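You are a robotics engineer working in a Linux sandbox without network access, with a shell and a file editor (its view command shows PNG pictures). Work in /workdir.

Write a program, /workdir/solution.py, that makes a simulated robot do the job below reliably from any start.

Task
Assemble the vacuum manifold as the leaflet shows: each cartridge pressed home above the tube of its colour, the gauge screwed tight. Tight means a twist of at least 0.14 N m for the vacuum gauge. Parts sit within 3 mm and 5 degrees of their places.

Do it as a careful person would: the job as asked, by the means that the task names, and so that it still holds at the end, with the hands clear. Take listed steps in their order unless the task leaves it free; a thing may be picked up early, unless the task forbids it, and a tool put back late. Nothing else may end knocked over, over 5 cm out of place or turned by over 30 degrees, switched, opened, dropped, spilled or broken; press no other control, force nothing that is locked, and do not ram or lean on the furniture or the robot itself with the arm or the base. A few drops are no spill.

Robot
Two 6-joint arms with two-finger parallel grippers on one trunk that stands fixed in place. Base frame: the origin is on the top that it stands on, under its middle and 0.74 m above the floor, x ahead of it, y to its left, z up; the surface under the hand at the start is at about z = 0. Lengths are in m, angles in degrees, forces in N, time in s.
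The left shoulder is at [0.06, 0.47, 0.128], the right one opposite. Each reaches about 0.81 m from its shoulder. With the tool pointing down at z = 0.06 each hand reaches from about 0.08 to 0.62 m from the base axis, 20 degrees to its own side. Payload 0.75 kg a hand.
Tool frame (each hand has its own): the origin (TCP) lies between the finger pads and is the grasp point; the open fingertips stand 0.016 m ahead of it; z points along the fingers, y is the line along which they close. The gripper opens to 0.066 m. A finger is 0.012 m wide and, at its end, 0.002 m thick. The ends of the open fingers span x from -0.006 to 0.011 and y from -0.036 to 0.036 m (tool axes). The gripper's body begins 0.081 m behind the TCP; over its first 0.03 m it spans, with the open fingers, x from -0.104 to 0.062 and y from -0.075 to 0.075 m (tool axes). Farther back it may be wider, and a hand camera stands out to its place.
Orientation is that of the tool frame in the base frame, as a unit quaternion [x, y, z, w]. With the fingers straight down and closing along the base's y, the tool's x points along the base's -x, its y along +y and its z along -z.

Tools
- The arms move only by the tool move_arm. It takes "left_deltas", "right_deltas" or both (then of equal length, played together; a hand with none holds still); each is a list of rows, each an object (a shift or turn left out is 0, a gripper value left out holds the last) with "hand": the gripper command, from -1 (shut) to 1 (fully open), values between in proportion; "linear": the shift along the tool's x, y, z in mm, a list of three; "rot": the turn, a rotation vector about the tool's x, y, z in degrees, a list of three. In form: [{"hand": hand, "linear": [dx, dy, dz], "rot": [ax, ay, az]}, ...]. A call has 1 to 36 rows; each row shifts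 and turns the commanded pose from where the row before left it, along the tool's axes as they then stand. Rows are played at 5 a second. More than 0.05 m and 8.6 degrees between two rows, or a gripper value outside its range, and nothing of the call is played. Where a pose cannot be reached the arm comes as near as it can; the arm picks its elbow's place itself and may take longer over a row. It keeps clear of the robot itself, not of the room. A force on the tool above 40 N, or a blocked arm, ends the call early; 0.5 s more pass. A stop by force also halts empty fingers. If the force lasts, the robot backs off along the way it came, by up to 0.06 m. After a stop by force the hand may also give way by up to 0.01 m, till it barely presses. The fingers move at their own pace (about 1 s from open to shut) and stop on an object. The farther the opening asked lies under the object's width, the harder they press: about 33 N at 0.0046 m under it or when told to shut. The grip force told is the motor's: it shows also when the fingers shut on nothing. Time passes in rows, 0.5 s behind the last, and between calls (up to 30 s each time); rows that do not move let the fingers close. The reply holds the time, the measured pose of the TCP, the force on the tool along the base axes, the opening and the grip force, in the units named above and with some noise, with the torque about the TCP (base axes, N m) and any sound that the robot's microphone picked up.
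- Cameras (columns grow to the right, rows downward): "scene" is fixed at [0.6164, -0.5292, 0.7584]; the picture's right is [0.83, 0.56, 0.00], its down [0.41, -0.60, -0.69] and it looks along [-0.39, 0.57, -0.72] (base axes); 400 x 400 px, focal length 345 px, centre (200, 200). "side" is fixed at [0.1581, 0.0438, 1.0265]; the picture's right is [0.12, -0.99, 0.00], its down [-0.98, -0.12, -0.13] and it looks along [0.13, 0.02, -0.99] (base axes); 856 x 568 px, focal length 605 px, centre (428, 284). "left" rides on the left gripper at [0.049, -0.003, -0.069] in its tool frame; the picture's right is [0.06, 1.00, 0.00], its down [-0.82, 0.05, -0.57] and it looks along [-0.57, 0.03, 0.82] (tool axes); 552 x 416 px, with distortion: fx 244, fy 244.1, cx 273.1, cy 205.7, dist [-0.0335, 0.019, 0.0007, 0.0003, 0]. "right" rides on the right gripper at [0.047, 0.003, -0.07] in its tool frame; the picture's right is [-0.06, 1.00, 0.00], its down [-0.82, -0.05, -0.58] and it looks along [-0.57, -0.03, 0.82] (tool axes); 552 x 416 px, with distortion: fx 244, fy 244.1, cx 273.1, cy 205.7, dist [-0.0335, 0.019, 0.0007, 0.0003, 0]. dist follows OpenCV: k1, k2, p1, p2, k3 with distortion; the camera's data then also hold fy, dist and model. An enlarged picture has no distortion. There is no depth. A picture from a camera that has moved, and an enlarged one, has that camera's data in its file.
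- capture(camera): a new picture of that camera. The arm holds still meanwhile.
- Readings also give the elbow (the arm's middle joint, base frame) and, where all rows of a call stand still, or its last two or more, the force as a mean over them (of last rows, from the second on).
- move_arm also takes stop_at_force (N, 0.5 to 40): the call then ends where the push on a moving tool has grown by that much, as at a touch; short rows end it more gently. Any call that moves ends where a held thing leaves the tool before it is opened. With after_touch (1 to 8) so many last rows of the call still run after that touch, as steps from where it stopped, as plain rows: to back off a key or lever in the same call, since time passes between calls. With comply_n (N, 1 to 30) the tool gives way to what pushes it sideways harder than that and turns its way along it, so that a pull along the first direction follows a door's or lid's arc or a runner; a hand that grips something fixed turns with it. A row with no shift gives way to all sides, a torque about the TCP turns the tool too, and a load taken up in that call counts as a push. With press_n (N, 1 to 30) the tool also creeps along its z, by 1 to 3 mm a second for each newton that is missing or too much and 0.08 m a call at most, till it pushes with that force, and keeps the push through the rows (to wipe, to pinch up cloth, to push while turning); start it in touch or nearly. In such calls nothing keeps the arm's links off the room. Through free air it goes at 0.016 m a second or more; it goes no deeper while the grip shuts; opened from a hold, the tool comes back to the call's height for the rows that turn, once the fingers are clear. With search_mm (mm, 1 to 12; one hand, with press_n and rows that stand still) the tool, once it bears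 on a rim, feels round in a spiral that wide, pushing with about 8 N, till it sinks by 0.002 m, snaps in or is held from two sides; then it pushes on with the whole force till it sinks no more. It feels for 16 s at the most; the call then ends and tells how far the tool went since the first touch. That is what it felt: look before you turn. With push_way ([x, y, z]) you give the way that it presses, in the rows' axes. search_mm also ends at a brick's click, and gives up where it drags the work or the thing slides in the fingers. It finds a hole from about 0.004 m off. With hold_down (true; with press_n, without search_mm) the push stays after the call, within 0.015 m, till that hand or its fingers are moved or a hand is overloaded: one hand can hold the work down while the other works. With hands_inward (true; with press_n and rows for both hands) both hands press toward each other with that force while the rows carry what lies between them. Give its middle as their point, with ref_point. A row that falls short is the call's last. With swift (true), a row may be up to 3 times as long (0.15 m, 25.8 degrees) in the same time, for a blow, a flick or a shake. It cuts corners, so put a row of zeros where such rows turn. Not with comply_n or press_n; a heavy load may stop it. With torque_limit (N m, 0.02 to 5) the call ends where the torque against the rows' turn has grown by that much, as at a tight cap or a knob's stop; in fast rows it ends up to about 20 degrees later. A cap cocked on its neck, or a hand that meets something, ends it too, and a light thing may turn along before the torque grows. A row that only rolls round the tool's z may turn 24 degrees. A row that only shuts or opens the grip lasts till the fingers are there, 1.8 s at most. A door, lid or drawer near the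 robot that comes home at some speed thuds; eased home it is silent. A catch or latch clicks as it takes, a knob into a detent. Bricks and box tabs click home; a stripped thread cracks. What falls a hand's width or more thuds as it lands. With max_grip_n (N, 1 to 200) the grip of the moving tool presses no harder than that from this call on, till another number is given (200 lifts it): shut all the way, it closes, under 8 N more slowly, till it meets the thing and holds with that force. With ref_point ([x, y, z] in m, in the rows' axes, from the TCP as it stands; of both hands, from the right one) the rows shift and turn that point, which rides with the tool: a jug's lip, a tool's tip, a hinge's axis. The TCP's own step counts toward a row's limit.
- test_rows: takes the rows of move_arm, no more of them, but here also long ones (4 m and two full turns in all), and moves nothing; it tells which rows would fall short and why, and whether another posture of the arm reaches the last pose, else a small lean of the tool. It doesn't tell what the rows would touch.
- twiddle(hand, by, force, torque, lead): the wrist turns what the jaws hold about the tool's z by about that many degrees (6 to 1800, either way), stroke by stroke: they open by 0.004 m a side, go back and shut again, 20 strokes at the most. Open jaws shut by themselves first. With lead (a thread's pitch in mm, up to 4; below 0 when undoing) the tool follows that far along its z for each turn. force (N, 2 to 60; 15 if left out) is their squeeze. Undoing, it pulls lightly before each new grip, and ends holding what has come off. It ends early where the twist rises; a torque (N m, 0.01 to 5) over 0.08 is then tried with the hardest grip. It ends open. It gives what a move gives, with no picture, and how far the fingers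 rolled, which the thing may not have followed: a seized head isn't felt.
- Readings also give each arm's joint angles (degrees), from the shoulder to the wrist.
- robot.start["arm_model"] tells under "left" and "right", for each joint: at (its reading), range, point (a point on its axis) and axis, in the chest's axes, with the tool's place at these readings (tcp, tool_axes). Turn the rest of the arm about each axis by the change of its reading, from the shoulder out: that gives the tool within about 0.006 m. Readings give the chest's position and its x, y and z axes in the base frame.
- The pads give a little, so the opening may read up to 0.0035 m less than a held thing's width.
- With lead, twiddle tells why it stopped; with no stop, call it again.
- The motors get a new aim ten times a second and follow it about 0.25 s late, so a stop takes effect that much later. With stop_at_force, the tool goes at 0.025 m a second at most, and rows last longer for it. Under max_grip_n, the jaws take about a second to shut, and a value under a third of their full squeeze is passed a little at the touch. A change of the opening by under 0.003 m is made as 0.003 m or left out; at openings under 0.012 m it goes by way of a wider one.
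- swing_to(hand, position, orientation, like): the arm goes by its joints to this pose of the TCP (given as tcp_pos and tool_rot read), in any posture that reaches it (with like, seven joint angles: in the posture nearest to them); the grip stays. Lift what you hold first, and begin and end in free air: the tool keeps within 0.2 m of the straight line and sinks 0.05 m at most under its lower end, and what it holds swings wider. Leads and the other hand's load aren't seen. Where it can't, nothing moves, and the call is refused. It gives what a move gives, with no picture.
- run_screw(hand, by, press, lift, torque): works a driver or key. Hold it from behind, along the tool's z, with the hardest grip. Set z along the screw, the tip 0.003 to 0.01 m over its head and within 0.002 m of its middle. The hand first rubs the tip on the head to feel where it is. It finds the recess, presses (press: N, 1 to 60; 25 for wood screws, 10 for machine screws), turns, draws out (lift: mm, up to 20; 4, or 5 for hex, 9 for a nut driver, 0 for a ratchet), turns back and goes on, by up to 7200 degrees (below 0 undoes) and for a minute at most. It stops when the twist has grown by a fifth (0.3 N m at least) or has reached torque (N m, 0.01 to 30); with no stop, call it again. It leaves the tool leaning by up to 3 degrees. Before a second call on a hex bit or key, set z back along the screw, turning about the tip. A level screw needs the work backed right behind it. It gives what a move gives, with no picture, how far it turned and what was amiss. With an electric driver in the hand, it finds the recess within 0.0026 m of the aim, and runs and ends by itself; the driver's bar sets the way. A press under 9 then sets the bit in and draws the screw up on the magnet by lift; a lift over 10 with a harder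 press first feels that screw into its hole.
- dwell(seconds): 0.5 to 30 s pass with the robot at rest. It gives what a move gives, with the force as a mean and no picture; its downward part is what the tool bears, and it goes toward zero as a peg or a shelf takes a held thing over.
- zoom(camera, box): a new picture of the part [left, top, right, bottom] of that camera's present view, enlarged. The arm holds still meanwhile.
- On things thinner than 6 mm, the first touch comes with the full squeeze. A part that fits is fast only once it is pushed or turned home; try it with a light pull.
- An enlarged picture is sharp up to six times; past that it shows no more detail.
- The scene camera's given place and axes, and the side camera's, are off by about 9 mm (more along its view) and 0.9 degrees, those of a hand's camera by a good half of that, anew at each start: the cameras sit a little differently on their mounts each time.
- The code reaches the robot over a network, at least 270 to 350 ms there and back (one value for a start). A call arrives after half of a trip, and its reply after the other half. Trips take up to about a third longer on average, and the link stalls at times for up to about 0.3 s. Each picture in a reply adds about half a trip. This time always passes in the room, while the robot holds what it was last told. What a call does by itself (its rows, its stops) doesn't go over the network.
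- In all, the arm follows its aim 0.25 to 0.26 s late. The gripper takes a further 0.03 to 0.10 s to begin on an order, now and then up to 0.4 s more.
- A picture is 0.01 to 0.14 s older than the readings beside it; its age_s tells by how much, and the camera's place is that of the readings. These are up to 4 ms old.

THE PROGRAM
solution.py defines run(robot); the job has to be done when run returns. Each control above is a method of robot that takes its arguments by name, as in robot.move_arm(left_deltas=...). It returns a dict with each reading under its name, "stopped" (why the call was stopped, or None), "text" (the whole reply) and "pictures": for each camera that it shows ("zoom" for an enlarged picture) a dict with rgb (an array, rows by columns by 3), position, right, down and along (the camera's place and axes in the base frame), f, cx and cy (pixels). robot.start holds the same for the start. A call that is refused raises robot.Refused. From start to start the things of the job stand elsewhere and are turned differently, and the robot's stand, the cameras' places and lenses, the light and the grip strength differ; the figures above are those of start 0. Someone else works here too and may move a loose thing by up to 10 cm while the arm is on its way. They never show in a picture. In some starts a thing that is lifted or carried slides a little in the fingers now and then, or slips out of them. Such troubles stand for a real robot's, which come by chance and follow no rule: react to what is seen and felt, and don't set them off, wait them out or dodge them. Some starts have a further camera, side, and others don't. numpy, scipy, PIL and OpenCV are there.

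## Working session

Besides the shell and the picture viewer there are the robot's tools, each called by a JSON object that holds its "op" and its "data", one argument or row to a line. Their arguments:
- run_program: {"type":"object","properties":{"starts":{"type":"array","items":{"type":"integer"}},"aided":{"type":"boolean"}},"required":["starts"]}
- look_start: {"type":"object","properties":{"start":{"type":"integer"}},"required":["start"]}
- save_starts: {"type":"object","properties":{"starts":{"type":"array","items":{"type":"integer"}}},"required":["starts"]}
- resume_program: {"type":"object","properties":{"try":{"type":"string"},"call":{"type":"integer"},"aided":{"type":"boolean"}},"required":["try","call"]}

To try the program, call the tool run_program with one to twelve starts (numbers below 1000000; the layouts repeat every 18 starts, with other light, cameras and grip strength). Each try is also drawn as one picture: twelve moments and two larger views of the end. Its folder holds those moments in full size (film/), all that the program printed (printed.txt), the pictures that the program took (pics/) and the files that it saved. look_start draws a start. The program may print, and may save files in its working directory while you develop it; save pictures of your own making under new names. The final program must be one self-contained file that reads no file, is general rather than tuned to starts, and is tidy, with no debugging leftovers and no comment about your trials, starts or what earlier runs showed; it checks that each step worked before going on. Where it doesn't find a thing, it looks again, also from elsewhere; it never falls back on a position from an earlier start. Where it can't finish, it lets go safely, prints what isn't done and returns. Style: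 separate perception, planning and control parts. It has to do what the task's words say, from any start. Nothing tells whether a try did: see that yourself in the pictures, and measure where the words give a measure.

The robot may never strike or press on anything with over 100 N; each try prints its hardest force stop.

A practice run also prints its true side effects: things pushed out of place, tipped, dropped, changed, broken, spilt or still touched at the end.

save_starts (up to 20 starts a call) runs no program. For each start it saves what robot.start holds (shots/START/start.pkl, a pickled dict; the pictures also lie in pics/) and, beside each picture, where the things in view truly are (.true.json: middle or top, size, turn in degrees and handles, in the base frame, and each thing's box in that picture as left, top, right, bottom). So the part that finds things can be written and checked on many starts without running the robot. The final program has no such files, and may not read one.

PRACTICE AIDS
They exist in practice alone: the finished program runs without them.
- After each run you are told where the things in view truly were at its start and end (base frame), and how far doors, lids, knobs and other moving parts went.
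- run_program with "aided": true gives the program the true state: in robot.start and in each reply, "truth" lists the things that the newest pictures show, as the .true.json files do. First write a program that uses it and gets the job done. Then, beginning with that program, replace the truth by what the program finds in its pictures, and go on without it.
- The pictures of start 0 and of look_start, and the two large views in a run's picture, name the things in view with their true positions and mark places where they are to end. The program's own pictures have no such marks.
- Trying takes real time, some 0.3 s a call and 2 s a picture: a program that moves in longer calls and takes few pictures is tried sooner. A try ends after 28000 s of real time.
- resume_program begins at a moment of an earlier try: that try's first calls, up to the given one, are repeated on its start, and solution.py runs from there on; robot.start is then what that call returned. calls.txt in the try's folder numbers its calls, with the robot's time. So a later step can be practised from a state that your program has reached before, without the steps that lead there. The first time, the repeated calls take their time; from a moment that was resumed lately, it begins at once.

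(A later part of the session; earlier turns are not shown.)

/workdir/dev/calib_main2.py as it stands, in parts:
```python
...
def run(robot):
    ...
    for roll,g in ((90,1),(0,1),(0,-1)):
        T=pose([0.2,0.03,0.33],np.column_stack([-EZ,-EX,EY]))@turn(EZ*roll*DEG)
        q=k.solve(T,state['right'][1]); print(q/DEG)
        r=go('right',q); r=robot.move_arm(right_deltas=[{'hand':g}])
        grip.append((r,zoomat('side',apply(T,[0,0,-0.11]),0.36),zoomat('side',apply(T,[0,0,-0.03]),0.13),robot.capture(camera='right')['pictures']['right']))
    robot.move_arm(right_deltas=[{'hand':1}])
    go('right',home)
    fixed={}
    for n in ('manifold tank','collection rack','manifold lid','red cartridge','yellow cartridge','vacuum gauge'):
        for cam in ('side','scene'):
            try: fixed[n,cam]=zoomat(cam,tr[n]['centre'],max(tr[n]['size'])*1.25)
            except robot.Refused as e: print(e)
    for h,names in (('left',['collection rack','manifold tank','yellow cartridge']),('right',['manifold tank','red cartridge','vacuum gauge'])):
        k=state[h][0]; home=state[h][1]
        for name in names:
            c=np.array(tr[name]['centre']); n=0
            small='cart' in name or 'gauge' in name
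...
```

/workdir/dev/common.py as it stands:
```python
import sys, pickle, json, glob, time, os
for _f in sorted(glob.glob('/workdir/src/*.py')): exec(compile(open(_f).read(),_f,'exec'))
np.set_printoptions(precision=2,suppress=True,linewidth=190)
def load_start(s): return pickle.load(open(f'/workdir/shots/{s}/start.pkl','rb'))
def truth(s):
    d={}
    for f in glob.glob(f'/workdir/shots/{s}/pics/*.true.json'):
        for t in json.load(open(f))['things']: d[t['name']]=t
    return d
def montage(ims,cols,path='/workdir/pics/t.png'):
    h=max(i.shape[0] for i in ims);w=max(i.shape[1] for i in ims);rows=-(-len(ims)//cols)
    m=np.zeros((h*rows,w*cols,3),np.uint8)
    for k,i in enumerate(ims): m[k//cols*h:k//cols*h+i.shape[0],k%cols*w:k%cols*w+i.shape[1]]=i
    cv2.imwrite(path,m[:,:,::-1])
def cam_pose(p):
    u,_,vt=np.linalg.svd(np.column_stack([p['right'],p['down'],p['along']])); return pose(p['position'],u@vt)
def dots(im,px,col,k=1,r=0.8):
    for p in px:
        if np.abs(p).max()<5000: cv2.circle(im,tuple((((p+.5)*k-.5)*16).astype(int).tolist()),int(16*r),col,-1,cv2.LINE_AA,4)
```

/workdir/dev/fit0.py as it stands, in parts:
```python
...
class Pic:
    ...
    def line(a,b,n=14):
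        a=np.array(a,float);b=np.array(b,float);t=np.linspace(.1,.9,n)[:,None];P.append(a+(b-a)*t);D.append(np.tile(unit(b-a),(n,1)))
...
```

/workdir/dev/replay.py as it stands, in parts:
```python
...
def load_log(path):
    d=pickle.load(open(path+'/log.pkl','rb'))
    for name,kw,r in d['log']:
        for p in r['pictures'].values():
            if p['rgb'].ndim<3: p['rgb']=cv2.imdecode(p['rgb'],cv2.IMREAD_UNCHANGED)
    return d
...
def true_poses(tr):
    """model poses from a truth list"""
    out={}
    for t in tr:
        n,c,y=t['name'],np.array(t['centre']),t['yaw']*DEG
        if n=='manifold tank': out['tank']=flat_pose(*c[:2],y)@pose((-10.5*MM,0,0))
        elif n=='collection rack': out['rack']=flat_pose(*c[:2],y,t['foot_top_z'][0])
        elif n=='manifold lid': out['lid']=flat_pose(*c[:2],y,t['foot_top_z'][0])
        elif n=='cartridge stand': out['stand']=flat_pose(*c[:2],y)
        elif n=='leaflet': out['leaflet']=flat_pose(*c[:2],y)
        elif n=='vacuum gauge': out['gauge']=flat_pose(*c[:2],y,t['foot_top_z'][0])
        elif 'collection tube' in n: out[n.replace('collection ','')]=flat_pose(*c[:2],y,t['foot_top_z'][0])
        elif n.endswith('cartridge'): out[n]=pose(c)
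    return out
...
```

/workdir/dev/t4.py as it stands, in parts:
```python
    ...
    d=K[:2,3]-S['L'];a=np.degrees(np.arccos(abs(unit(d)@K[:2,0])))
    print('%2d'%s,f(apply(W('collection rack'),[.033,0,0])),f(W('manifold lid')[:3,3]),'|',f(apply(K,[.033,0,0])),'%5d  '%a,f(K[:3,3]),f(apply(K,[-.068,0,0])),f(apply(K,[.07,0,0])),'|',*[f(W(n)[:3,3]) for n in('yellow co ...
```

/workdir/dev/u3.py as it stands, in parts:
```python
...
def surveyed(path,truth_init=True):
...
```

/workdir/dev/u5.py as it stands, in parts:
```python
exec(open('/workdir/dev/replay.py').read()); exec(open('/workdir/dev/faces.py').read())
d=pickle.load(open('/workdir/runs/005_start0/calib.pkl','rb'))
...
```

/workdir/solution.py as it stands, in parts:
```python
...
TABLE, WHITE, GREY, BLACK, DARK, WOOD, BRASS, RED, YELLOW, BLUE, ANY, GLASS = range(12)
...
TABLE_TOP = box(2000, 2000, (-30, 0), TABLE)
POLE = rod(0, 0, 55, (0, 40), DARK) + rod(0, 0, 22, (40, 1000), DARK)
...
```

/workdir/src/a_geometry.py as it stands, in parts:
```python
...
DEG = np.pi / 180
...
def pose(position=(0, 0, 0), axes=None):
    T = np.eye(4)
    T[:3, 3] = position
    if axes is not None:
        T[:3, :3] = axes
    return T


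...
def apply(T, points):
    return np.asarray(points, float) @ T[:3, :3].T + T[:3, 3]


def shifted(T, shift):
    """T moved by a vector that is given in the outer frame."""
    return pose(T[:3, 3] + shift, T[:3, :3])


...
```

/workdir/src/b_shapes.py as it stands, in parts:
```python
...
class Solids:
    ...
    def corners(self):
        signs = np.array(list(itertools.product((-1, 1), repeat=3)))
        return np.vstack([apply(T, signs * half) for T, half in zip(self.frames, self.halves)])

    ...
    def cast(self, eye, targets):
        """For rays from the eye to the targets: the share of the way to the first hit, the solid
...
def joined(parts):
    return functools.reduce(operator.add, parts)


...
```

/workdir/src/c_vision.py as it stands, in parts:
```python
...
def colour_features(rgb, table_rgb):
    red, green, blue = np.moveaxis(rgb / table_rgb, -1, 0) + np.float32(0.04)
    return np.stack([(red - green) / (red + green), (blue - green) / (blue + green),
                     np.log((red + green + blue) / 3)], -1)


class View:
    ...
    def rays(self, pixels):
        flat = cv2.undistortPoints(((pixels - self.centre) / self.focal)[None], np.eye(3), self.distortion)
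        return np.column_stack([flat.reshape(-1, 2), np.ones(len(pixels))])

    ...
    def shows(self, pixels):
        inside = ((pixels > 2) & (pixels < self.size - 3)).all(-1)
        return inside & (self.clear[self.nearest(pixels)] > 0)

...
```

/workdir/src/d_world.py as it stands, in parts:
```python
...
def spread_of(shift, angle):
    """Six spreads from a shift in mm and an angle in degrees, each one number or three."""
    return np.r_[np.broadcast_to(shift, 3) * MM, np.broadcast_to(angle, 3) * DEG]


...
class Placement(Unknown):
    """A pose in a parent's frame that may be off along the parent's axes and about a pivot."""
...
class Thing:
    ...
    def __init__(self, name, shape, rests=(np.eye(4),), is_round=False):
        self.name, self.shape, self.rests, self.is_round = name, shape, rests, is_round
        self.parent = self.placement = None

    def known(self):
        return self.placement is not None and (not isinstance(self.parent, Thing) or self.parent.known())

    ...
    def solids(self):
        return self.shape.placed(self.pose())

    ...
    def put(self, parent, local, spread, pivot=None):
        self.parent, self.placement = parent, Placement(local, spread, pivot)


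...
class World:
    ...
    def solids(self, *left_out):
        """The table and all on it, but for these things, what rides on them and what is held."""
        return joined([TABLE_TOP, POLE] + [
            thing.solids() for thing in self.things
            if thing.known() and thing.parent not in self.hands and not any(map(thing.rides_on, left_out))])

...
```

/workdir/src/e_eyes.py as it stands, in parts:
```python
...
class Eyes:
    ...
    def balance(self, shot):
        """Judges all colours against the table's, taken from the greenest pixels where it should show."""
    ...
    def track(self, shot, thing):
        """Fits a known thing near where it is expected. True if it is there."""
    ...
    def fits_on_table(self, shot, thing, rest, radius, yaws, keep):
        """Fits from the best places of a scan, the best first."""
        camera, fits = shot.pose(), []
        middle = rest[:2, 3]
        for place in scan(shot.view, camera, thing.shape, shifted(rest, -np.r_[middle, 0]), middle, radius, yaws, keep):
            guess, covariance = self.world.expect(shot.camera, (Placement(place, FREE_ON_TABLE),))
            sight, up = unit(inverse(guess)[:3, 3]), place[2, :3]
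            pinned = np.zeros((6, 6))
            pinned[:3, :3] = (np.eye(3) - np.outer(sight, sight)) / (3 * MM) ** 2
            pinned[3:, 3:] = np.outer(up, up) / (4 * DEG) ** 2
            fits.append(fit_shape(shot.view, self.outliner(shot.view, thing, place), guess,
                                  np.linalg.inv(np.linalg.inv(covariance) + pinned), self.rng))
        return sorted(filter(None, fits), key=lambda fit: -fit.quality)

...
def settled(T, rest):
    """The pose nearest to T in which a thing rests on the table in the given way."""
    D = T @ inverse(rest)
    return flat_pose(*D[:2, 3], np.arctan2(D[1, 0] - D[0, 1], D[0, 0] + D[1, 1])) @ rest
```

```bash
cd /workdir && cat > dev/u8.py <<'EOF'
exec(open('/workdir/dev/replay.py').read())
ims=[]
for s in range(54):
    st=load_start(s); im=cv2.resize(st['pictures']['left']['rgb'][:300],None,fx=0.5,fy=0.5,interpolation=cv2.INTER_AREA).copy(); cv2.putText(im,str(s),(3,14),0,0.5,(255,255,255),1); ims.append(im)
montage([ims[l+18*k] for row in range(9) for l in (2*row,2*row+1) for k in range(3)],6)
for l in (0,5,12):
    for k in range(3):
        t=truth(l+18*k); print(l+18*k,[(t[n]['centre'][:2],t[n]['yaw']) for n in ('manifold tank','manifold lid','red cartridge','blue collection tube') if n in t])
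EOF
python3 dev/u8.py
```

```text
0 [([0.391, 0.036], 95.0), ([0.276, 0.257], -95.0), ([0.285, -0.063], 41.0), ([0.282, -0.168], -84.0)]
18 [([0.391, 0.036], 95.0), ([0.276, 0.257], -95.0), ([0.285, -0.063], 41.0), ([0.282, -0.168], -84.0)]
36 [([0.391, 0.036], 95.0), ([0.276, 0.257], -95.0), ([0.285, -0.063], 41.0), ([0.282, -0.168], -84.0)]
5 [([0.391, 0.137], -98.0), ([0.157, 0.292], -19.0), ([0.386, -0.137], 8.0), ([0.211, -0.012], -104.0)]
23 [([0.391, 0.137], -98.0), ([0.157, 0.292], -19.0), ([0.386, -0.137], 8.0), ([0.211, -0.012], -104.0)]
41 [([0.391, 0.137], -98.0), ([0.157, 0.292], -19.0), ([0.386, -0.137], 8.0), ([0.211, -0.012], -104.0)]
12 [([0.326, -0.07], -78.0), ([0.241, 0.242], 158.0), ([0.49, -0.116], -115.0), ([0.381, -0.283], -77.0)]
30 [([0.326, -0.07], -78.0), ([0.241, 0.243], 158.0), ([0.49, -0.116], -115.0), ([0.381, -0.283], -77.0)]
48 [([0.326, -0.07], -78.0), ([0.241, 0.242], 158.0), ([0.49, -0.116], -115.0), ([0.381, -0.283], -77.0)]
```

View /workdir/pics/t.png

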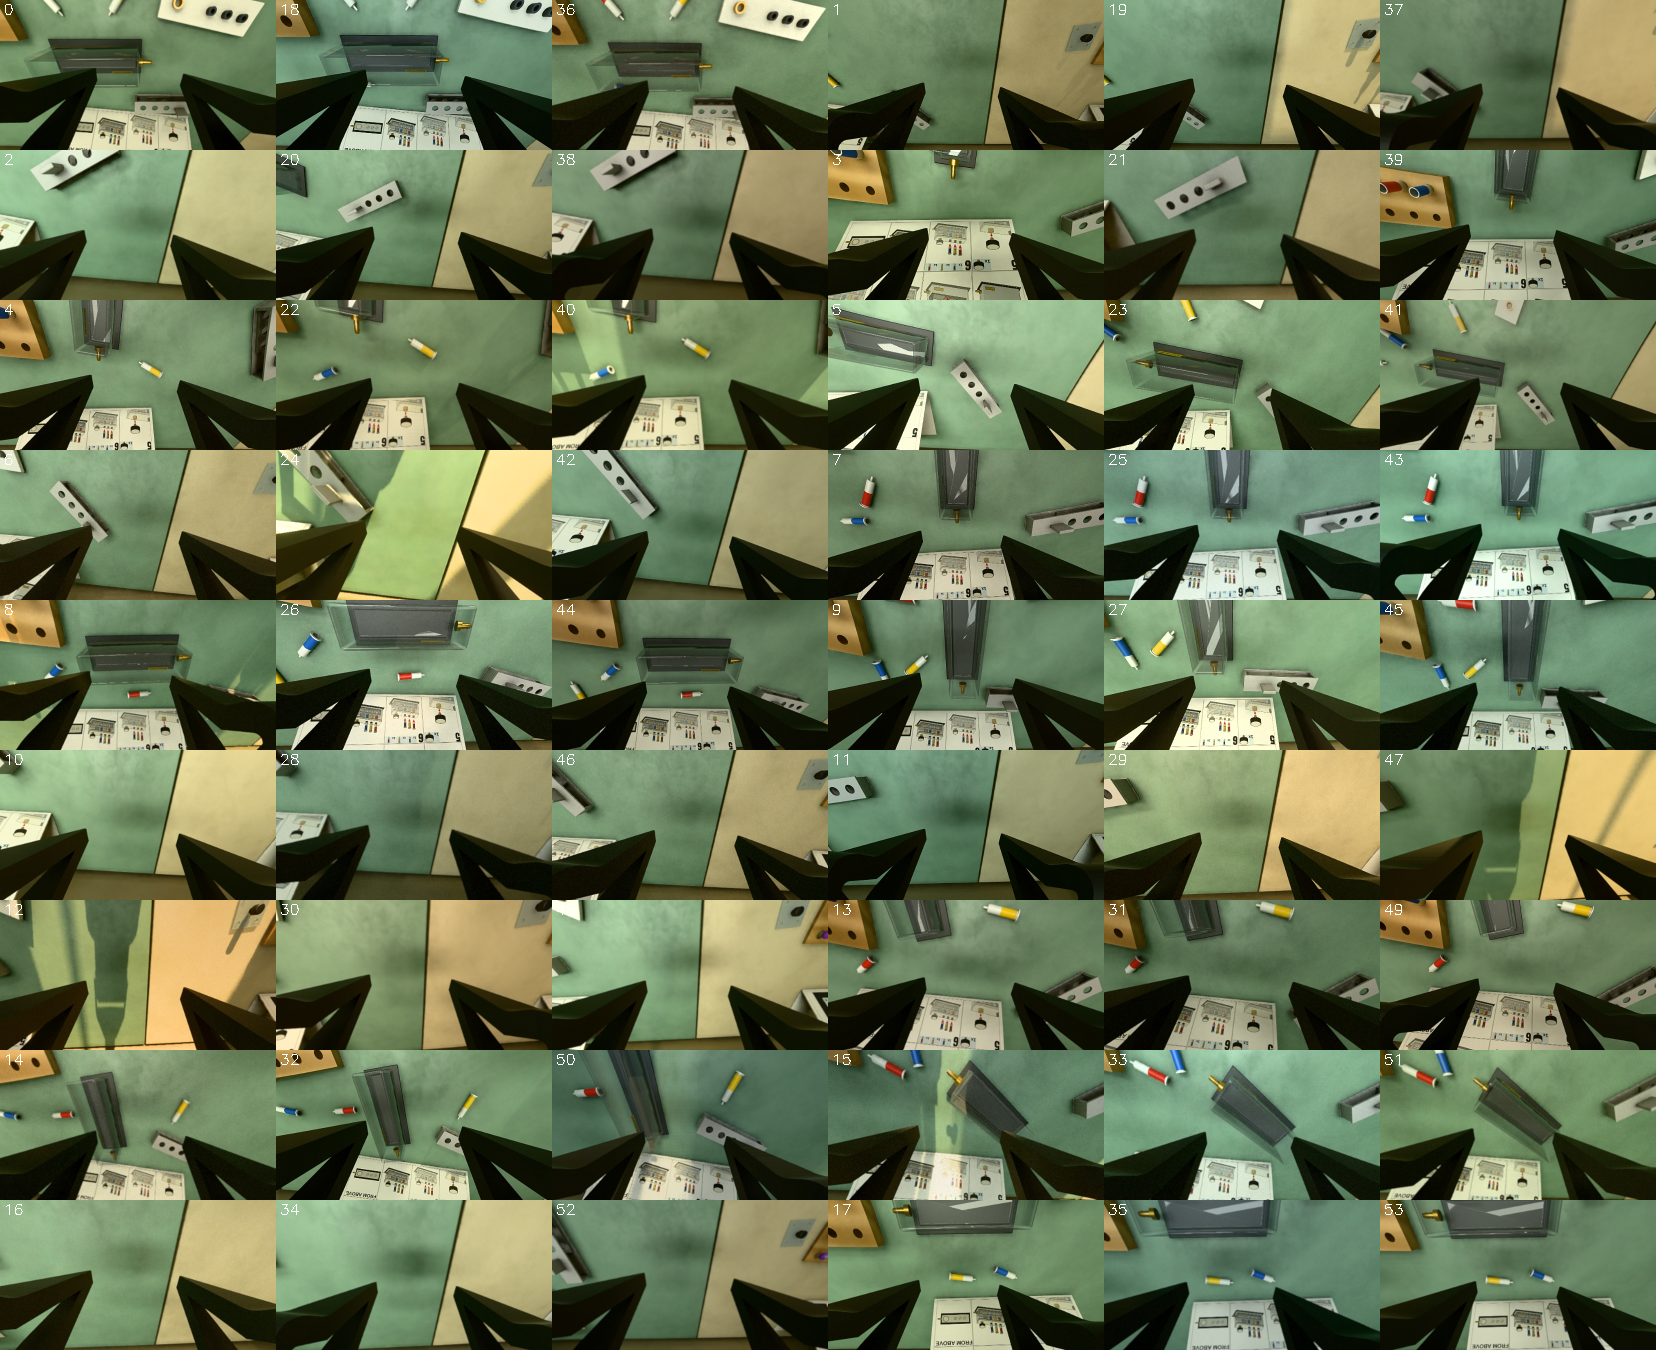

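{"op": "run_program", "data": {
  "starts": [24,40,47,50,25,28],
  "aided": true
}}

```text
start 24: the program ran to its end; ended at 82 s after 35 calls; force stops 0; side effects: none; picture: runs/011_start24/film.png
truly, at the start (base frame, m): manifold tank middle [0.319, -0.053, 0.053], turned 135.0 degrees; collection rack middle [0.37, 0.304, 0.042], turned 42.0 degrees; manifold lid middle [0.182, 0.116, 0.016], turned -180.0 degrees; red collection tube middle [0.296, -0.291, 0.042], turned -91.0 degrees; yellow collection tube middle [0.294, -0.341, 0.042], turned -91.0 degrees; blue collection tube middle [0.297, -0.241, 0.042], turned -91.0 degrees; vacuum gauge middle [0.323, -0.396, 0.04], turned -91.0 degrees; red cartridge middle [0.218, -0.346, 0.009], turned 109.0 degrees; yellow cartridge middle [0.161, -0.332, 0.009], turned 106.0 degrees; blue cartridge middle [0.086, -0.15, 0.009], turned -36.0 degrees; cartridge stand middle [0.325, -0.321, 0.016], turned -91.0 degrees; top plate middle [0.225, 0.815, 0.014], turned -84.0 degrees
truly, at the end (base frame, m): manifold tank middle [0.319, -0.053, 0.053], turned 135.0 degrees; collection rack middle [0.37, 0.304, 0.042], turned 42.0 degrees; manifold lid middle [0.182, 0.116, 0.016], turned -180.0 degrees; red collection tube middle [0.296, -0.291, 0.042], turned -91.0 degrees; yellow collection tube middle [0.294, -0.341, 0.042], turned -91.0 degrees; blue collection tube middle [0.297, -0.241, 0.042], turned -91.0 degrees; vacuum gauge middle [0.323, -0.396, 0.04], turned -91.0 degrees; red cartridge middle [0.218, -0.346, 0.009], turned 109.0 degrees; yellow cartridge middle [0.161, -0.332, 0.009], turned 106.0 degrees; blue cartridge middle [0.086, -0.15, 0.009], turned -36.0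 degrees; cartridge stand middle [0.325, -0.321, 0.016], turned -91.0 degrees; top plate middle [0.225, 0.815, 0.014], turned -84.0 degrees
[-2.92 -3.62 -1.12]
[0.48 0.58 0.78]
[-0.32  0.08 -0.52]
[ 0.58  0.68 -0.12]
[ 1.48  0.58 -0.22]
[-1.74  1.48 -0.24]
[ 0.96 -0.42 -0.64]
[-0.94  0.08 -0.24]
[-1.14 -0.32  0.06]
[ 1.26 -0.32 -1.14]

start 40: the program ran to its end; ended at 82 s after 35 calls; force stops 0; side effects: none; picture: runs/011_start40/film.png
truly, at the start (base frame, m): manifold tank middle [0.22, -0.005, 0.053], turned -5.0 degrees; collection rack middle [0.268, 0.396, 0.042], turned 36.0 degrees; manifold lid middle [0.112, 0.268, 0.016], turned 93.0 degrees; red collection tube middle [0.265, -0.225, 0.042], turned -90.0 degrees; yellow collection tube middle [0.265, -0.275, 0.042], turned -90.0 degrees; blue collection tube middle [0.265, -0.175, 0.042], turned -90.0 degrees; vacuum gauge middle [0.295, -0.33, 0.04], turned -90.0 degrees; red cartridge middle [0.102, -0.263, 0.009], turned 122.0 degrees; yellow cartridge middle [0.36, 0.116, 0.009], turned -30.0 degrees; blue cartridge middle [0.442, -0.121, 0.009], turned -65.0 degrees; cartridge stand middle [0.295, -0.255, 0.016], turned -90.0 degrees; leaflet middle [0.615, -0.055, 0.133], turned -85.0 degrees
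truly, at the end (base frame, m): manifold tank middle [0.22, -0.005, 0.053], turned -5.0 degrees; collection rack middle [0.268, 0.396, 0.042], turned 36.0 degrees; manifold lid middle [0.112, 0.268, 0.016], turned 93.0 degrees; red collection tube middle [0.265, -0.225, 0.042], turned -90.0 degrees; yellow collection tube middle [0.265, -0.275, 0.042], turned -90.0 degrees; blue collection tube middle [0.265, -0.175, 0.042], turned -90.0 degrees; vacuum gauge middle [0.295, -0.33, 0.04], turned -90.0 degrees; red cartridge middle [0.102, -0.263, 0.009], turned 122.0 degrees; yellow cartridge middle [0.36, 0.116, 0.009], turned -30.0 degrees; blue cartridge middle [0.442, -0.121, 0.009], turned -65.0 degrees; cartridge stand middle [0.295, -0.255, 0.016], turned -90.0 degrees
[-2.89  1.85 -2.12]
[ 0.21 -0.05 -0.32]
[ 0.71 -0.65  0.28]
[ 0.91  0.25 -1.12]
[0.41 0.65 1.48]
[-0.91  3.1  -0.47]
[ 0.79 -0.6   0.63]
[-1.61  0.6  -0.67]
[ 0.69 -1.4  -0.37]
[1.69 0.5  0.33]

start 47: the program ran to its end; ended at 82 s after 35 calls; force stops 0; side effects: none; picture: runs/011_start47/film.png
truly, at the start (base frame, m): manifold tank middle [0.293, -0.083, 0.053], turned -23.0 degrees; collection rack middle [0.404, 0.167, 0.042], turned -79.0 degrees; manifold lid middle [0.228, 0.077, 0.016], turned -12.0 degrees; red collection tube middle [0.305, -0.269, 0.042], turned -93.0 degrees; yellow collection tube middle [0.303, -0.319, 0.042], turned -93.0 degrees; blue collection tube middle [0.308, -0.219, 0.042], turned -93.0 degrees; vacuum gauge middle [0.331, -0.375, 0.04], turned -93.0 degrees; red cartridge middle [0.26, -0.51, 0.009], turned -75.0 degrees; yellow cartridge middle [0.113, -0.156, 0.009], turned 111.0 degrees; blue cartridge middle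 [0.217, -0.331, 0.009], turned -39.0 degrees; cartridge stand middle [0.334, -0.3, 0.016], turned -93.0 degrees
truly, at the end (base frame, m): manifold tank middle [0.293, -0.083, 0.053], turned -23.0 degrees; collection rack middle [0.404, 0.167, 0.042], turned -79.0 degrees; manifold lid middle [0.228, 0.077, 0.016], turned -12.0 degrees; red collection tube middle [0.305, -0.269, 0.042], turned -93.0 degrees; yellow collection tube middle [0.303, -0.319, 0.042], turned -93.0 degrees; blue collection tube middle [0.308, -0.219, 0.042], turned -93.0 degrees; vacuum gauge middle [0.331, -0.375, 0.04], turned -93.0 degrees; red cartridge middle [0.26, -0.51, 0.009], turned -75.0 degrees; yellow cartridge middle [0.113, -0.156, 0.009], turned 111.0 degrees; blue cartridge middle [0.217, -0.331, 0.009], turned -39.0 degrees; cartridge stand middle [0.334, -0.3, 0.016], turned -93.0 degrees; top plate middle [0.275, 0.815, 0.014], turned -84.0 degrees
[-0.39  0.38 -2.1 ]
[ 1.41 -0.12 -0.2 ]
[-0.59 -0.62  0.5 ]
[ 0.81 -0.92 -0.2 ]
[-0.49  1.78 -0.6 ]
[-2.33  2.19 -1.58]
[-0.03  0.49 -0.08]
[-0.43  0.19  1.02]
[ 0.67  0.79 -0.38]
[ 1.37 -0.41 -1.88]

start 50: the program ran to its end; ended at 81 s after 35 calls; force stops 0; side effects: none; picture: runs/011_start50/film.png
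truly, at the start (base frame, m): manifold tank middle [0.354, -0.006, 0.053], turned 13.0 degrees; collection rack middle [0.417, 0.225, 0.042], turned 71.0 degrees; manifold lid middle [0.047, 0.261, 0.016], turned 118.0 degrees; red collection tube middle [0.181, -0.218, 0.042], turned -76.0 degrees; yellow collection tube middle [0.193, -0.266, 0.042], turned -76.0 degrees; blue collection tube middle [0.169, -0.169, 0.042], turned -76.0 degrees; vacuum gauge middle [0.235, -0.313, 0.04], turned -76.0 degrees; red cartridge middle [0.349, -0.139, 0.009], turned -80.0 degrees; yellow cartridge middle [0.308, 0.195, 0.009], turned -18.0 degrees; blue cartridge middle [0.365, -0.307, 0.009], turned -95.0 degrees; cartridge stand middle [0.217, -0.24, 0.016], turned -76.0 degrees; leaflet middle [0.615, 0.065, 0.133], turned -94.0 degrees
truly, at the end (base frame, m): manifold tank middle [0.354, -0.006, 0.053], turned 13.0 degrees; collection rack middle [0.417, 0.225, 0.042], turned 71.0 degrees; manifold lid middle [0.047, 0.261, 0.016], turned 118.0 degrees; red collection tube middle [0.181, -0.218, 0.042], turned -76.0 degrees; yellow collection tube middle [0.193, -0.266, 0.042], turned -76.0 degrees; blue collection tube middle [0.169, -0.169, 0.042], turned -76.0 degrees; vacuum gauge middle [0.235, -0.313, 0.04], turned -76.0 degrees; red cartridge middle [0.349, -0.139, 0.009], turned -80.0 degrees; yellow cartridge middle [0.308, 0.195, 0.009], turned -18.0 degrees; blue cartridge middle [0.365, -0.307, 0.009], turned -95.0 degrees; cartridge stand middle [0.217, -0.24, 0.016], turned -76.0 degrees; glassware stand middle [0.165, -0.83, 0.017], turned -90.0 degrees
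[-1.21 -2.82  0.8 ]
[ 1.69  1.08 -0.1 ]
[-0.61 -0.62 -0.1 ]
[ 1.39  0.88 -0.3 ]
[ 0.19  0.88 -0.7 ]
[-0.47 -0.34  1.77]
[-0.77 -0.64 -0.33]
[ 0.23 -0.04 -0.33]
[ 1.43  0.16 -0.53]
[-0.17 -0.34 -0.63]

start 25: the program ran to its end; ended at 82 s after 35 calls; force stops 0; side effects: none; picture: runs/011_start25/film.png
truly, at the start (base frame, m): manifold tank middle [0.281, 0.079, 0.053], turned 1.0 degrees; collection rack middle [0.381, 0.356, 0.042], turned -76.0 degrees; manifold lid middle [0.102, 0.291, 0.016], turned -145.0 degrees; red collection tube middle [0.187, -0.213, 0.042], turned -88.0 degrees; yellow collection tube middle [0.188, -0.263, 0.042], turned -88.0 degrees; blue collection tube middle [0.185, -0.163, 0.042], turned -88.0 degrees; vacuum gauge middle [0.22, -0.317, 0.04], turned -88.0 degrees; red cartridge middle [0.347, -0.121, 0.009], turned 149.0 degrees; yellow cartridge middle [0.125, -0.028, 0.009], turned 68.0 degrees; blue cartridge middle [0.419, -0.184, 0.009], turned -86.0 degrees; cartridge stand middle [0.217, -0.242, 0.016], turned -88.0 degrees; leaflet middle [0.607, 0.03, 0.133], turned -84.0 degrees
truly, at the end (base frame, m): manifold tank middle [0.281, 0.079, 0.053], turned 1.0 degrees; collection rack middle [0.381, 0.356, 0.042], turned -76.0 degrees; manifold lid middle [0.102, 0.291, 0.016], turned -145.0 degrees; red collection tube middle [0.187, -0.213, 0.042], turned -88.0 degrees; yellow collection tube middle [0.188, -0.263, 0.042], turned -88.0 degrees; blue collection tube middle [0.185, -0.163, 0.042], turned -88.0 degrees; vacuum gauge middle [0.22, -0.317, 0.04], turned -88.0 degrees; red cartridge middle [0.347, -0.121, 0.009], turned 149.0 degrees; yellow cartridge middle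 [0.125, -0.028, 0.009], turned 68.0 degrees; blue cartridge middle [0.419, -0.184, 0.009], turned -86.0 degrees; cartridge stand middle [0.217, -0.242, 0.016], turned -88.0 degrees; glassware stand middle [0.165, -0.83, 0.017], turned -90.0 degrees
[-4.15 -1.55 -1.64]
[ 0.55 -0.65 -0.34]
[-0.45 -0.55 -0.54]
[ 0.75  0.95 -0.94]
[1.65 1.05 0.96]
[-1.92  0.35 -0.22]
[ 0.08  0.25 -0.32]
[-0.32 -0.15 -0.32]
[ 0.98 -0.45  0.68]
[ 0.88 -1.35 -0.12]

start 28: the program ran to its end; ended at 82 s after 35 calls; force stops 0; side effects: none; picture: runs/011_start28/film.png
truly, at the start (base frame, m): manifold tank middle [0.252, -0.09, 0.053], turned 21.0 degrees; collection rack middle [0.299, 0.115, 0.042], turned 35.0 degrees; manifold lid middle [0.115, 0.126, 0.016], turned 80.0 degrees; red collection tube middle [0.215, -0.275, 0.042], turned -90.0 degrees; yellow collection tube middle [0.215, -0.325, 0.042], turned -90.0 degrees; blue collection tube middle [0.215, -0.225, 0.042], turned -90.0 degrees; vacuum gauge middle [0.245, -0.38, 0.04], turned -90.0 degrees; red cartridge middle [0.082, -0.228, 0.009], turned -165.0 degrees; yellow cartridge middle [0.381, -0.379, 0.009], turned -69.0 degrees; blue cartridge middle [0.363, -0.261, 0.009], turned 49.0 degrees; cartridge stand middle [0.245, -0.305, 0.016], turned -90.0 degrees
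truly, at the end (base frame, m): manifold tank middle [0.252, -0.09, 0.053], turned 21.0 degrees; collection rack middle [0.299, 0.115, 0.042], turned 35.0 degrees; manifold lid middle [0.115, 0.126, 0.016], turned 80.0 degrees; red collection tube middle [0.215, -0.275, 0.042], turned -90.0 degrees; yellow collection tube middle [0.215, -0.325, 0.042], turned -90.0 degrees; blue collection tube middle [0.215, -0.225, 0.042], turned -90.0 degrees; vacuum gauge middle [0.245, -0.38, 0.04], turned -90.0 degrees; red cartridge middle [0.082, -0.228, 0.009], turned -165.0 degrees; yellow cartridge middle [0.381, -0.379, 0.009], turned -69.0 degrees; blue cartridge middle [0.363, -0.261, 0.009], turned 49.0 degrees; cartridge stand middle [0.245, -0.305, 0.016], turned -90.0 degrees; top plate middle [0.225, 0.815, 0.014], turned -84.0 degrees
[-0.61 -2.78  0.24]
[ 1.29  0.12 -0.36]
[-0.91  1.02  1.14]
[ 1.49  0.12 -0.96]
[-0.31  0.72 -1.36]
[ 0.73 -0.17 -0.24]
[ 1.43 -0.77  2.36]
[-1.27  0.73 -1.94]
[ 0.03 -0.77 -0.84]
[ 1.43  0.33 -0.64]
```

```bash
cd /workdir && cat > dev/u6.py <<'EOF'
import sys; _a=sys.argv; sys.argv=_a[:1]
exec(open('/workdir/dev/u3.py').read())
from collections import defaultdict
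names='TABLE WHITE GREY BLACK DARK WOOD BRASS RED YELLOW BLUE ANY VAGUE GLASS'.split()
data=defaultdict(list); Eyes.GOOD_FIT=0.3
for path in sorted(glob.glob('runs/008_*')+glob.glob('runs/011_*')):
    s=int(path.split('start')[1])
    d,job,shots,tp=surveyed(path)
    tp={**true_poses(truth(s).values()),**tp}
    for th in [job.gauge,*job.tubes.values()]: th.put(None,tp[th.name],spread_of(0.3,0.3))
    if 'leaflet' in tp: job.leaflet.put(None,tp['leaflet'],spread_of(0.3,0.3))
    for th in job.cartridges.values():
        best=[]
        for shot in shots:
            rest=th.rests[0]; rest=shifted(rest,np.r_[tp[th.name][:2,3],0])
            fits=job.eyes.fits_on_table(shot,th,rest,0.01,np.arange(0,360,10)*DEG,2)
            if fits: best.append((fits[0].quality*min(1,fits[0].count/60),settled(shot.pose()@fits[0].T,th.rests[0])))
        th.put(None,max(best,key=lambda b:b[0])[1],spread_of((3,3,.3),(.2,.2,3)))
        for shot in shots: job.eyes.track(shot,th)
    print(s,[(th.name,sum(x.target[-1] is th.placement for x in job.world.sightings)) for th in job.world.things[:7]])
    things=[t for t in job.world.things if t.known()]
    sol=joined([TABLE_TOP,POLE]+[t.solids() for t in things]); owner=np.array(['table']+['pole']*2+[t.name.split()[-1] for t in things for _ in range(len(t.shape))])
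    keep=~((sol.colours==GLASS)); sol=sol[keep]; owner=owner[keep]
    for shot in shots:
        v=shot.view; C=shot.pose(); job.eyes.balance(shot)
        F=colour_features(v.soft,np.float32(shot.hand.table_rgb))
        yy,xx=np.mgrid[0:416:2,0:552:2]; px=np.column_stack([xx.ravel(),yy.ravel()]).astype(float)
        tg=apply(C,v.rays(px)); parts=[sol.cast(C[:3,3],tg[i:i+8000]) for i in range(0,len(tg),8000)]
        reach,idx,nrm=[np.concatenate(x) for x in zip(*parts)]
        steep=nrm.any(1)&(nrm[:,2]<0.3); spot=C[:3,3]+(tg-C[:3,3])*np.minimum(reach,9)[:,None]
        ok=v.shows(px)&np.isfinite(reach)&((idx>0)|((spot[:,:2]>(0.08,-.35))&(spot[:,:2]<(.55,.35))).all(1))
        lab=(idx*2+steep).reshape(yy.shape).astype(np.float32); k=np.ones((3,3),np.uint8)
        k2=cv2.getStructuringElement(cv2.MORPH_CROSS,(3,3))
        ok&=(cv2.erode(lab,k2)==cv2.dilate(lab,k2)).ravel()|np.isin(sol.colours[idx],(BRASS,))
        f=F[yy,xx].reshape(-1,3)
        for i in np.unique(idx[ok]):
            for st in (0,1):
                m=ok&(idx==i)&(steep==st)
                if m.any() and sol.colours[i]<ANY: data[names[sol.colours[i]],owner[i],st,s].append(f[m][::max(1,m.sum()//500)])
pickle.dump({k:np.vstack(v).astype(np.float16) for k,v in data.items()},open('dev/colours.pkl','wb'))
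EOF
time python3 dev/u6.py && cat > dev/u7.py <<'EOF'
import pickle,numpy as np,cv2
D=pickle.load(open('dev/colours.pkl','rb'))
col=dict(TABLE=(0,160,0),WHITE=(255,255,255),GREY=(255,0,255),BLACK=(110,110,110),WOOD=(255,140,40),BRASS=(0,255,255),RED=(255,0,0),YELLOW=(255,255,0),BLUE=(60,90,255))
R=[(-0.5,0.8),(-1,0.5),(-2,1.2)]
panels=[]
for (a,b),rr in (((0,1),R),((0,2),R),((0,1),[(-.08,.34),(-.3,.18),0]),((0,2),[(-.08,.34),0,(-1.5,1.2)])):
    im=np.zeros((750,820,3),np.uint8); f=lambda x,y:(((x-rr[a][0])/(rr[a][1]-rr[a][0])*819).astype(int),((rr[b][1]-y)/(rr[b][1]-rr[b][0])*749).astype(int))
    for t in np.arange(-2,2,0.1 if rr[a][1]<.5 else .2):
        x,y=f(np.array(t),np.array(t)); cv2.line(im,(int(x),0),(int(x),749),(45,45,45)); cv2.putText(im,'%.1f'%t,(int(x),745),0,.4,(200,200,200)); cv2.line(im,(0,int(y)),(819,int(y)),(45,45,45)); cv2.putText(im,'%.1f'%t,(0,int(y)),0,.4,(200,200,200))
    for c in col:
        X=np.vstack([v for k,v in D.items() if k[0]==c and k[2]==0 and k[1]!='leaflet']).astype(float); X=X[np.random.permutation(len(X))[:5000]]
        X+=np.random.normal(0,.001,X.shape)
        x,y=f(X[:,a],X[:,b]); ok=(x>=0)&(x<819)&(y>=0)&(y<749); im[y[ok],x[ok]]=col[c]; im[y[ok],x[ok]+1]=col[c]
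    panels.append(im)
cv2.imwrite('pics/t.png',np.vstack([np.hstack(panels[:2]),np.hstack(panels[2:])])[:,:,::-1])
EOF
python3 dev/u7.py
```

```text
BLACK gauge 0              n=   294 [ 0.12  0.21  0.27] [-0.64 -0.32  0.02] [-1.58 -0.84 -0.00]  starts [ 0.16  0.24] [-0.52 -0.24] [-1.49 -0.21]
BLACK lid 0                n=  1025 [ 0.05  0.09  0.12] [-0.13  0.02  0.07] [-1.23 -0.52  0.07]  starts [ 0.07  0.14] [-0.04  0.04] [-0.81 -0.37]
BLACK tank 0               n= 47773 [-0.00  0.06  0.10] [-0.09 -0.01  0.05] [-1.05 -0.74 -0.46]  starts [ 0.03  0.09] [-0.04  0.02] [-0.83 -0.66]
BLUE cartridge 0           n=   694 [-0.43 -0.22 -0.07] [ 0.24  0.34  0.39] [-0.59 -0.17  0.08]  starts [-0.31 -0.15] [ 0.31  0.39] [-0.32 -0.11]
BLUE tube 0                n=   508 [-0.45 -0.08  0.16] [ 0.01  0.28  0.36] [-1.13 -0.88 -0.41]  starts [-0.16 -0.00] [ 0.26  0.36] [-0.92 -0.66]
BRASS lid 0                n=   246 [ 0.16  0.21  0.24] [-0.71 -0.40 -0.08] [-0.27 -0.09  0.35]  starts [ 0.19  0.27] [-0.62 -0.29] [-0.17  0.32]
BRASS tank 0               n=   228 [ 0.07  0.18  0.23] [-0.66 -0.28 -0.10] [-0.83 -0.30  0.34]  starts [ 0.08  0.22] [-0.40 -0.17] [-0.65  0.24]
DARK pole 0                n= 43735 [-0.06  0.01  0.09] [-0.16  0.01  0.13] [-1.66 -0.67  0.10]  starts [ 0.00  0.01] [-0.00  0.01] [-0.79 -0.59]
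GREY rack 0                n=  9727 [ 0.10  0.11  0.12] [ 0.07  0.08  0.09] [ 0.14  0.30  0.41]  starts [ 0.10  0.12] [ 0.07  0.09] [ 0.21  0.38]
GREY rack 1                n=   869 [ 0.10  0.11  0.14] [-0.00  0.02  0.05] [-0.52 -0.28 -0.06]  starts [ 0.10  0.14] [ 0.01  0.03] [-0.48 -0.16]
RED cartridge 0            n=   934 [ 0.41  0.57  0.66] [-0.33 -0.09  0.02] [-0.58 -0.19  0.04]  starts [ 0.52  0.59] [-0.48 -0.04] [-0.89 -0.12]
RED tube 0                 n=   335 [ 0.35  0.53  0.64] [-0.69 -0.53 -0.16] [-0.92 -0.71 -0.18]  starts [ 0.49  0.56] [-0.57 -0.45] [-0.85 -0.39]
TABLE table 0              n=544291 [-0.01  0.00  0.02] [-0.02  0.00  0.02] [-0.08  0.07  0.19]  starts [-0.00  0.00] [ 0.00  0.01] [ 0.03  0.09]
WHITE cartridge 0          n=  1538 [ 0.07  0.10  0.11] [ 0.04  0.07  0.09] [ 0.15  0.53  0.68]  starts [ 0.09  0.11] [ 0.07  0.09] [ 0.47  0.59]
WHITE gauge 0              n=  1599 [ 0.10  0.11  0.15] [ 0.07  0.08  0.12] [ 0.48  0.62  0.84]  starts [ 0.11  0.15] [ 0.08  0.11] [ 0.55  0.89]
WHITE leaflet 0            n=253487 [ 0.10  0.11  0.13] [ 0.03  0.06  0.07] [ 0.01  0.44  0.57]  starts [ 0.10  0.12] [ 0.05  0.06] [ 0.41  0.50]
WHITE lid 0                n= 18928 [ 0.10  0.11  0.12] [ 0.07  0.08  0.09] [ 0.54  0.65  0.76]  starts [ 0.10  0.12] [ 0.07  0.09] [ 0.62  0.82]
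WHITE lid 1                n=   284 [ 0.04  0.07  0.12] [-0.09 -0.01  0.05] [-0.56 -0.18  0.21]  starts [ 0.05  0.11] [-0.06  0.02] [-0.38  0.10]
WOOD stand 0               n= 33895 [ 0.19  0.22  0.25] [-0.22 -0.12 -0.07] [-0.04  0.16  0.35]  starts [ 0.20  0.26] [-0.21 -0.10] [ 0.14  0.20]
WOOD stand 1               n=  3999 [ 0.12  0.19  0.24] [-0.68 -0.55 -0.22] [-1.05 -0.84 -0.48]  starts [ 0.17  0.25] [-0.62 -0.32] [-0.95 -0.47]
YELLOW cartridge 0         n=   701 [-0.09  0.18  0.20] [-0.67 -0.41  0.26] [-0.35  0.20  0.37]  starts [-0.26  0.66] [-0.54  0.37] [-0.35  0.28]
YELLOW tube 0              n=   244 [ 0.19  0.23  0.26] [-0.87 -0.55  0.02] [-0.45 -0.25  0.78]  starts [ 0.20  0.26] [-0.76  0.05] [-0.38  0.83]Traceback (most recent call last):
  File "/workdir/dev/u6.py", line 18, in <module>
    th.put(None,max(best,key=lambda b:b[0])[1],spread_of((3,3,.3),(.2,.2,3)))
                ~~~^^^^^^^^^^^^^^^^^^^^^^^^
ValueError: max() iterable argument is empty

real	0m3.307s
user	0m3.387s
sys	0m0.196s
```

View /workdir/pics/t.png

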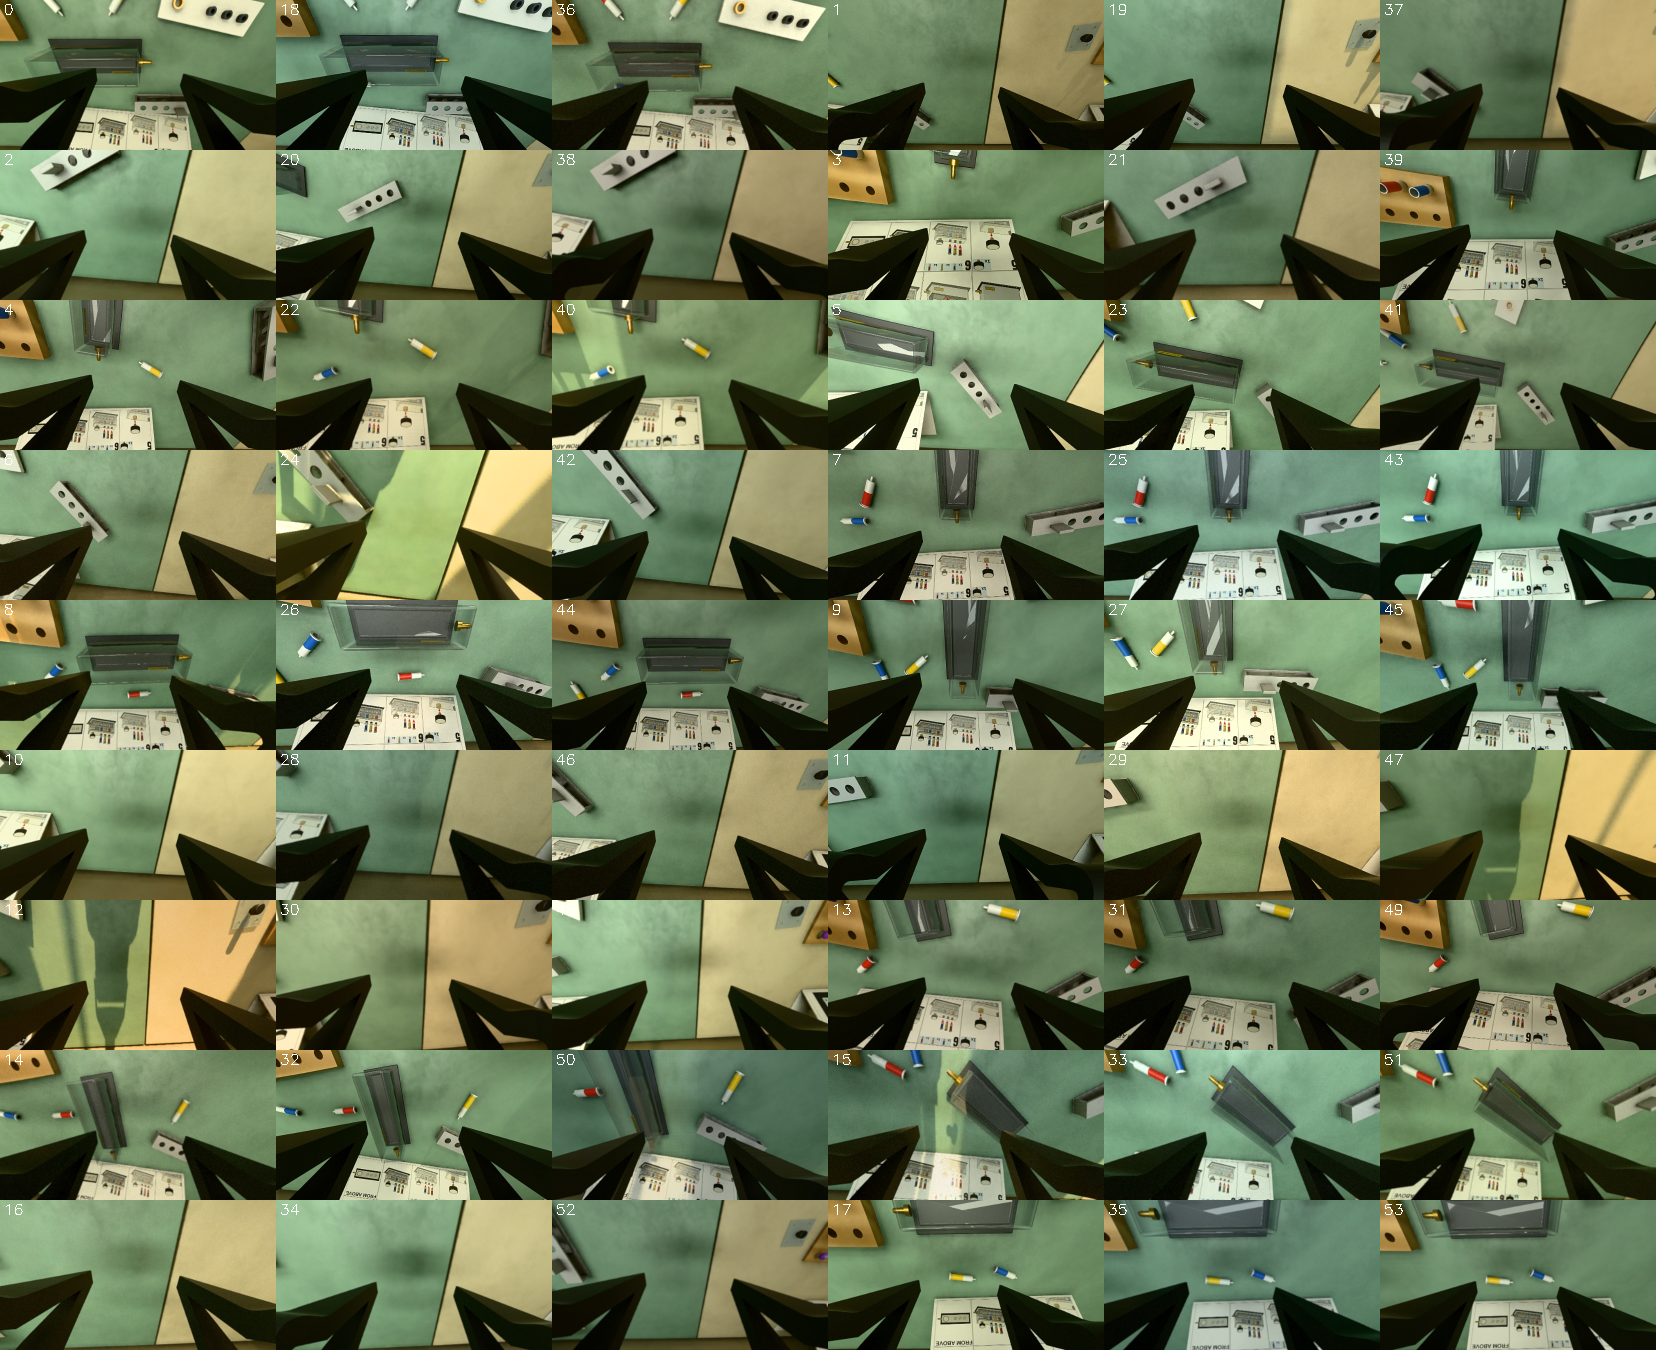

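```bash
cd /workdir && python3 - <<'EOF'
p='/workdir/src/e_eyes.py'; s=open(p).read()
s=s.replace("middle = rest[:2, 3]\n","middle = apply(rest, thing.middle)[:2]\n")
open(p,'w').write(s)
p='/workdir/src/d_world.py'; s=open(p).read()
s=s.replace("""        self.parent = self.placement = None
""","""        self.middle = (shape.corners().min(0) + shape.corners().max(0)) / 2
        self.parent = self.placement = None
""")
s=s.replace("""        self.parent, self.placement = parent, Placement(local, spread, pivot)""","""        self.parent = parent
        self.placement = Placement(local, spread, apply(local, self.middle) if pivot is None else pivot)""")
open(p,'w').write(s)
EOF
time python3 dev/u6.py && cat > dev/u7.py <<'EOF'
import pickle,numpy as np,cv2
D=pickle.load(open('dev/colours.pkl','rb'))
col=dict(TABLE=(0,160,0),WHITE=(255,255,255),GREY=(255,0,255),BLACK=(110,110,110),WOOD=(255,140,40),BRASS=(0,255,255),RED=(255,0,0),YELLOW=(255,255,0),BLUE=(60,90,255))
R=[(-0.5,0.8),(-1,0.5),(-2,1.2)]
panels=[]
for (a,b),rr in (((0,1),R),((0,2),R),((0,1),[(-.08,.34),(-.3,.18),0]),((0,2),[(-.08,.34),0,(-1.5,1.2)])):
    im=np.zeros((600,700,3),np.uint8); f=lambda x,y:(((x-rr[a][0])/(rr[a][1]-rr[a][0])*699).astype(int),((rr[b][1]-y)/(rr[b][1]-rr[b][0])*599).astype(int))
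    for t in np.arange(-2,2,0.1 if rr[a][1]<.5 else .2):
        x,y=f(np.array(t),np.array(t)); cv2.line(im,(int(x),0),(int(x),599),(45,45,45)); cv2.putText(im,'%.1f'%t,(int(x),595),0,.4,(200,200,200)); cv2.line(im,(0,int(y)),(699,int(y)),(45,45,45)); cv2.putText(im,'%.1f'%t,(0,int(y)),0,.4,(200,200,200))
    for c in col:
        X=np.vstack([v for k,v in D.items() if k[0]==c and k[2]==0 and k[1]!='leaflet']).astype(float); X=X[np.random.permutation(len(X))[:5000]]
        X+=np.random.normal(0,.001,X.shape)
        x,y=f(X[:,a],X[:,b]); ok=(x>=0)&(x<699)&(y>=0)&(y<599); im[y[ok],x[ok]]=col[c]; im[y[ok],x[ok]+1]=col[c]
    panels.append(im)
cv2.imwrite('pics/t.png',np.vstack([np.hstack(panels[:2]),np.hstack(panels[2:])])[:,:,::-1])
EOF
python3 dev/u7.py | head -5
```

```text
0 [('lid', 7), ('stand', 9), ('rack', 7), ('tank', 9), ('red cartridge', 10), ('yellow cartridge', 8), ('blue cartridge', 8)]
12 [('lid', 5), ('stand', 5), ('rack', 8), ('tank', 10), ('red cartridge', 8), ('yellow cartridge', 8), ('blue cartridge', 4)]
14 [('lid', 4), ('stand', 9), ('rack', 8), ('tank', 10), ('red cartridge', 10), ('yellow cartridge', 5), ('blue cartridge', 7)]
15 [('lid', 8), ('stand', 9), ('rack', 5), ('tank', 9), ('red cartridge', 10), ('yellow cartridge', 9), ('blue cartridge', 10)]
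17 [('lid', 9), ('stand', 8), ('rack', 5), ('tank', 10), ('red cartridge', 8), ('yellow cartridge', 8), ('blue cartridge', 8)]
8 [('lid', 6), ('stand', 6), ('rack', 6), ('tank', 10), ('red cartridge', 8), ('yellow cartridge', 5), ('blue cartridge', 9)]
24 [('lid', 8), ('stand', 8), ('rack', 8), ('tank', 4), ('red cartridge', 3), ('yellow cartridge', 3), ('blue cartridge', 7)]
25 [('lid', 4), ('stand', 6), ('rack', 6), ('tank', 10), ('red cartridge', 9), ('yellow cartridge', 8), ('blue cartridge', 8)]
28 [('lid', 9), ('stand', 6), ('rack', 10), ('tank', 10), ('red cartridge', 3), ('yellow cartridge', 5), ('blue cartridge', 6)]
40 [('lid', 6), ('stand', 7), ('rack', 5), ('tank', 10), ('red cartridge', 3), ('yellow cartridge', 8), ('blue cartridge', 8)]
47 [('lid', 10), ('stand', 6), ('rack', 9), ('tank', 10), ('red cartridge', 5), ('yellow cartridge', 5), ('blue cartridge', 4)]
50 [('lid', 4), ('stand', 8), ('rack', 8), ('tank', 10), ('red cartridge', 9), ('yellow cartridge', 7), ('blue cartridge', 7)]
real	1m57.271s
user	2m9.947s
sys	0m1.236s
```

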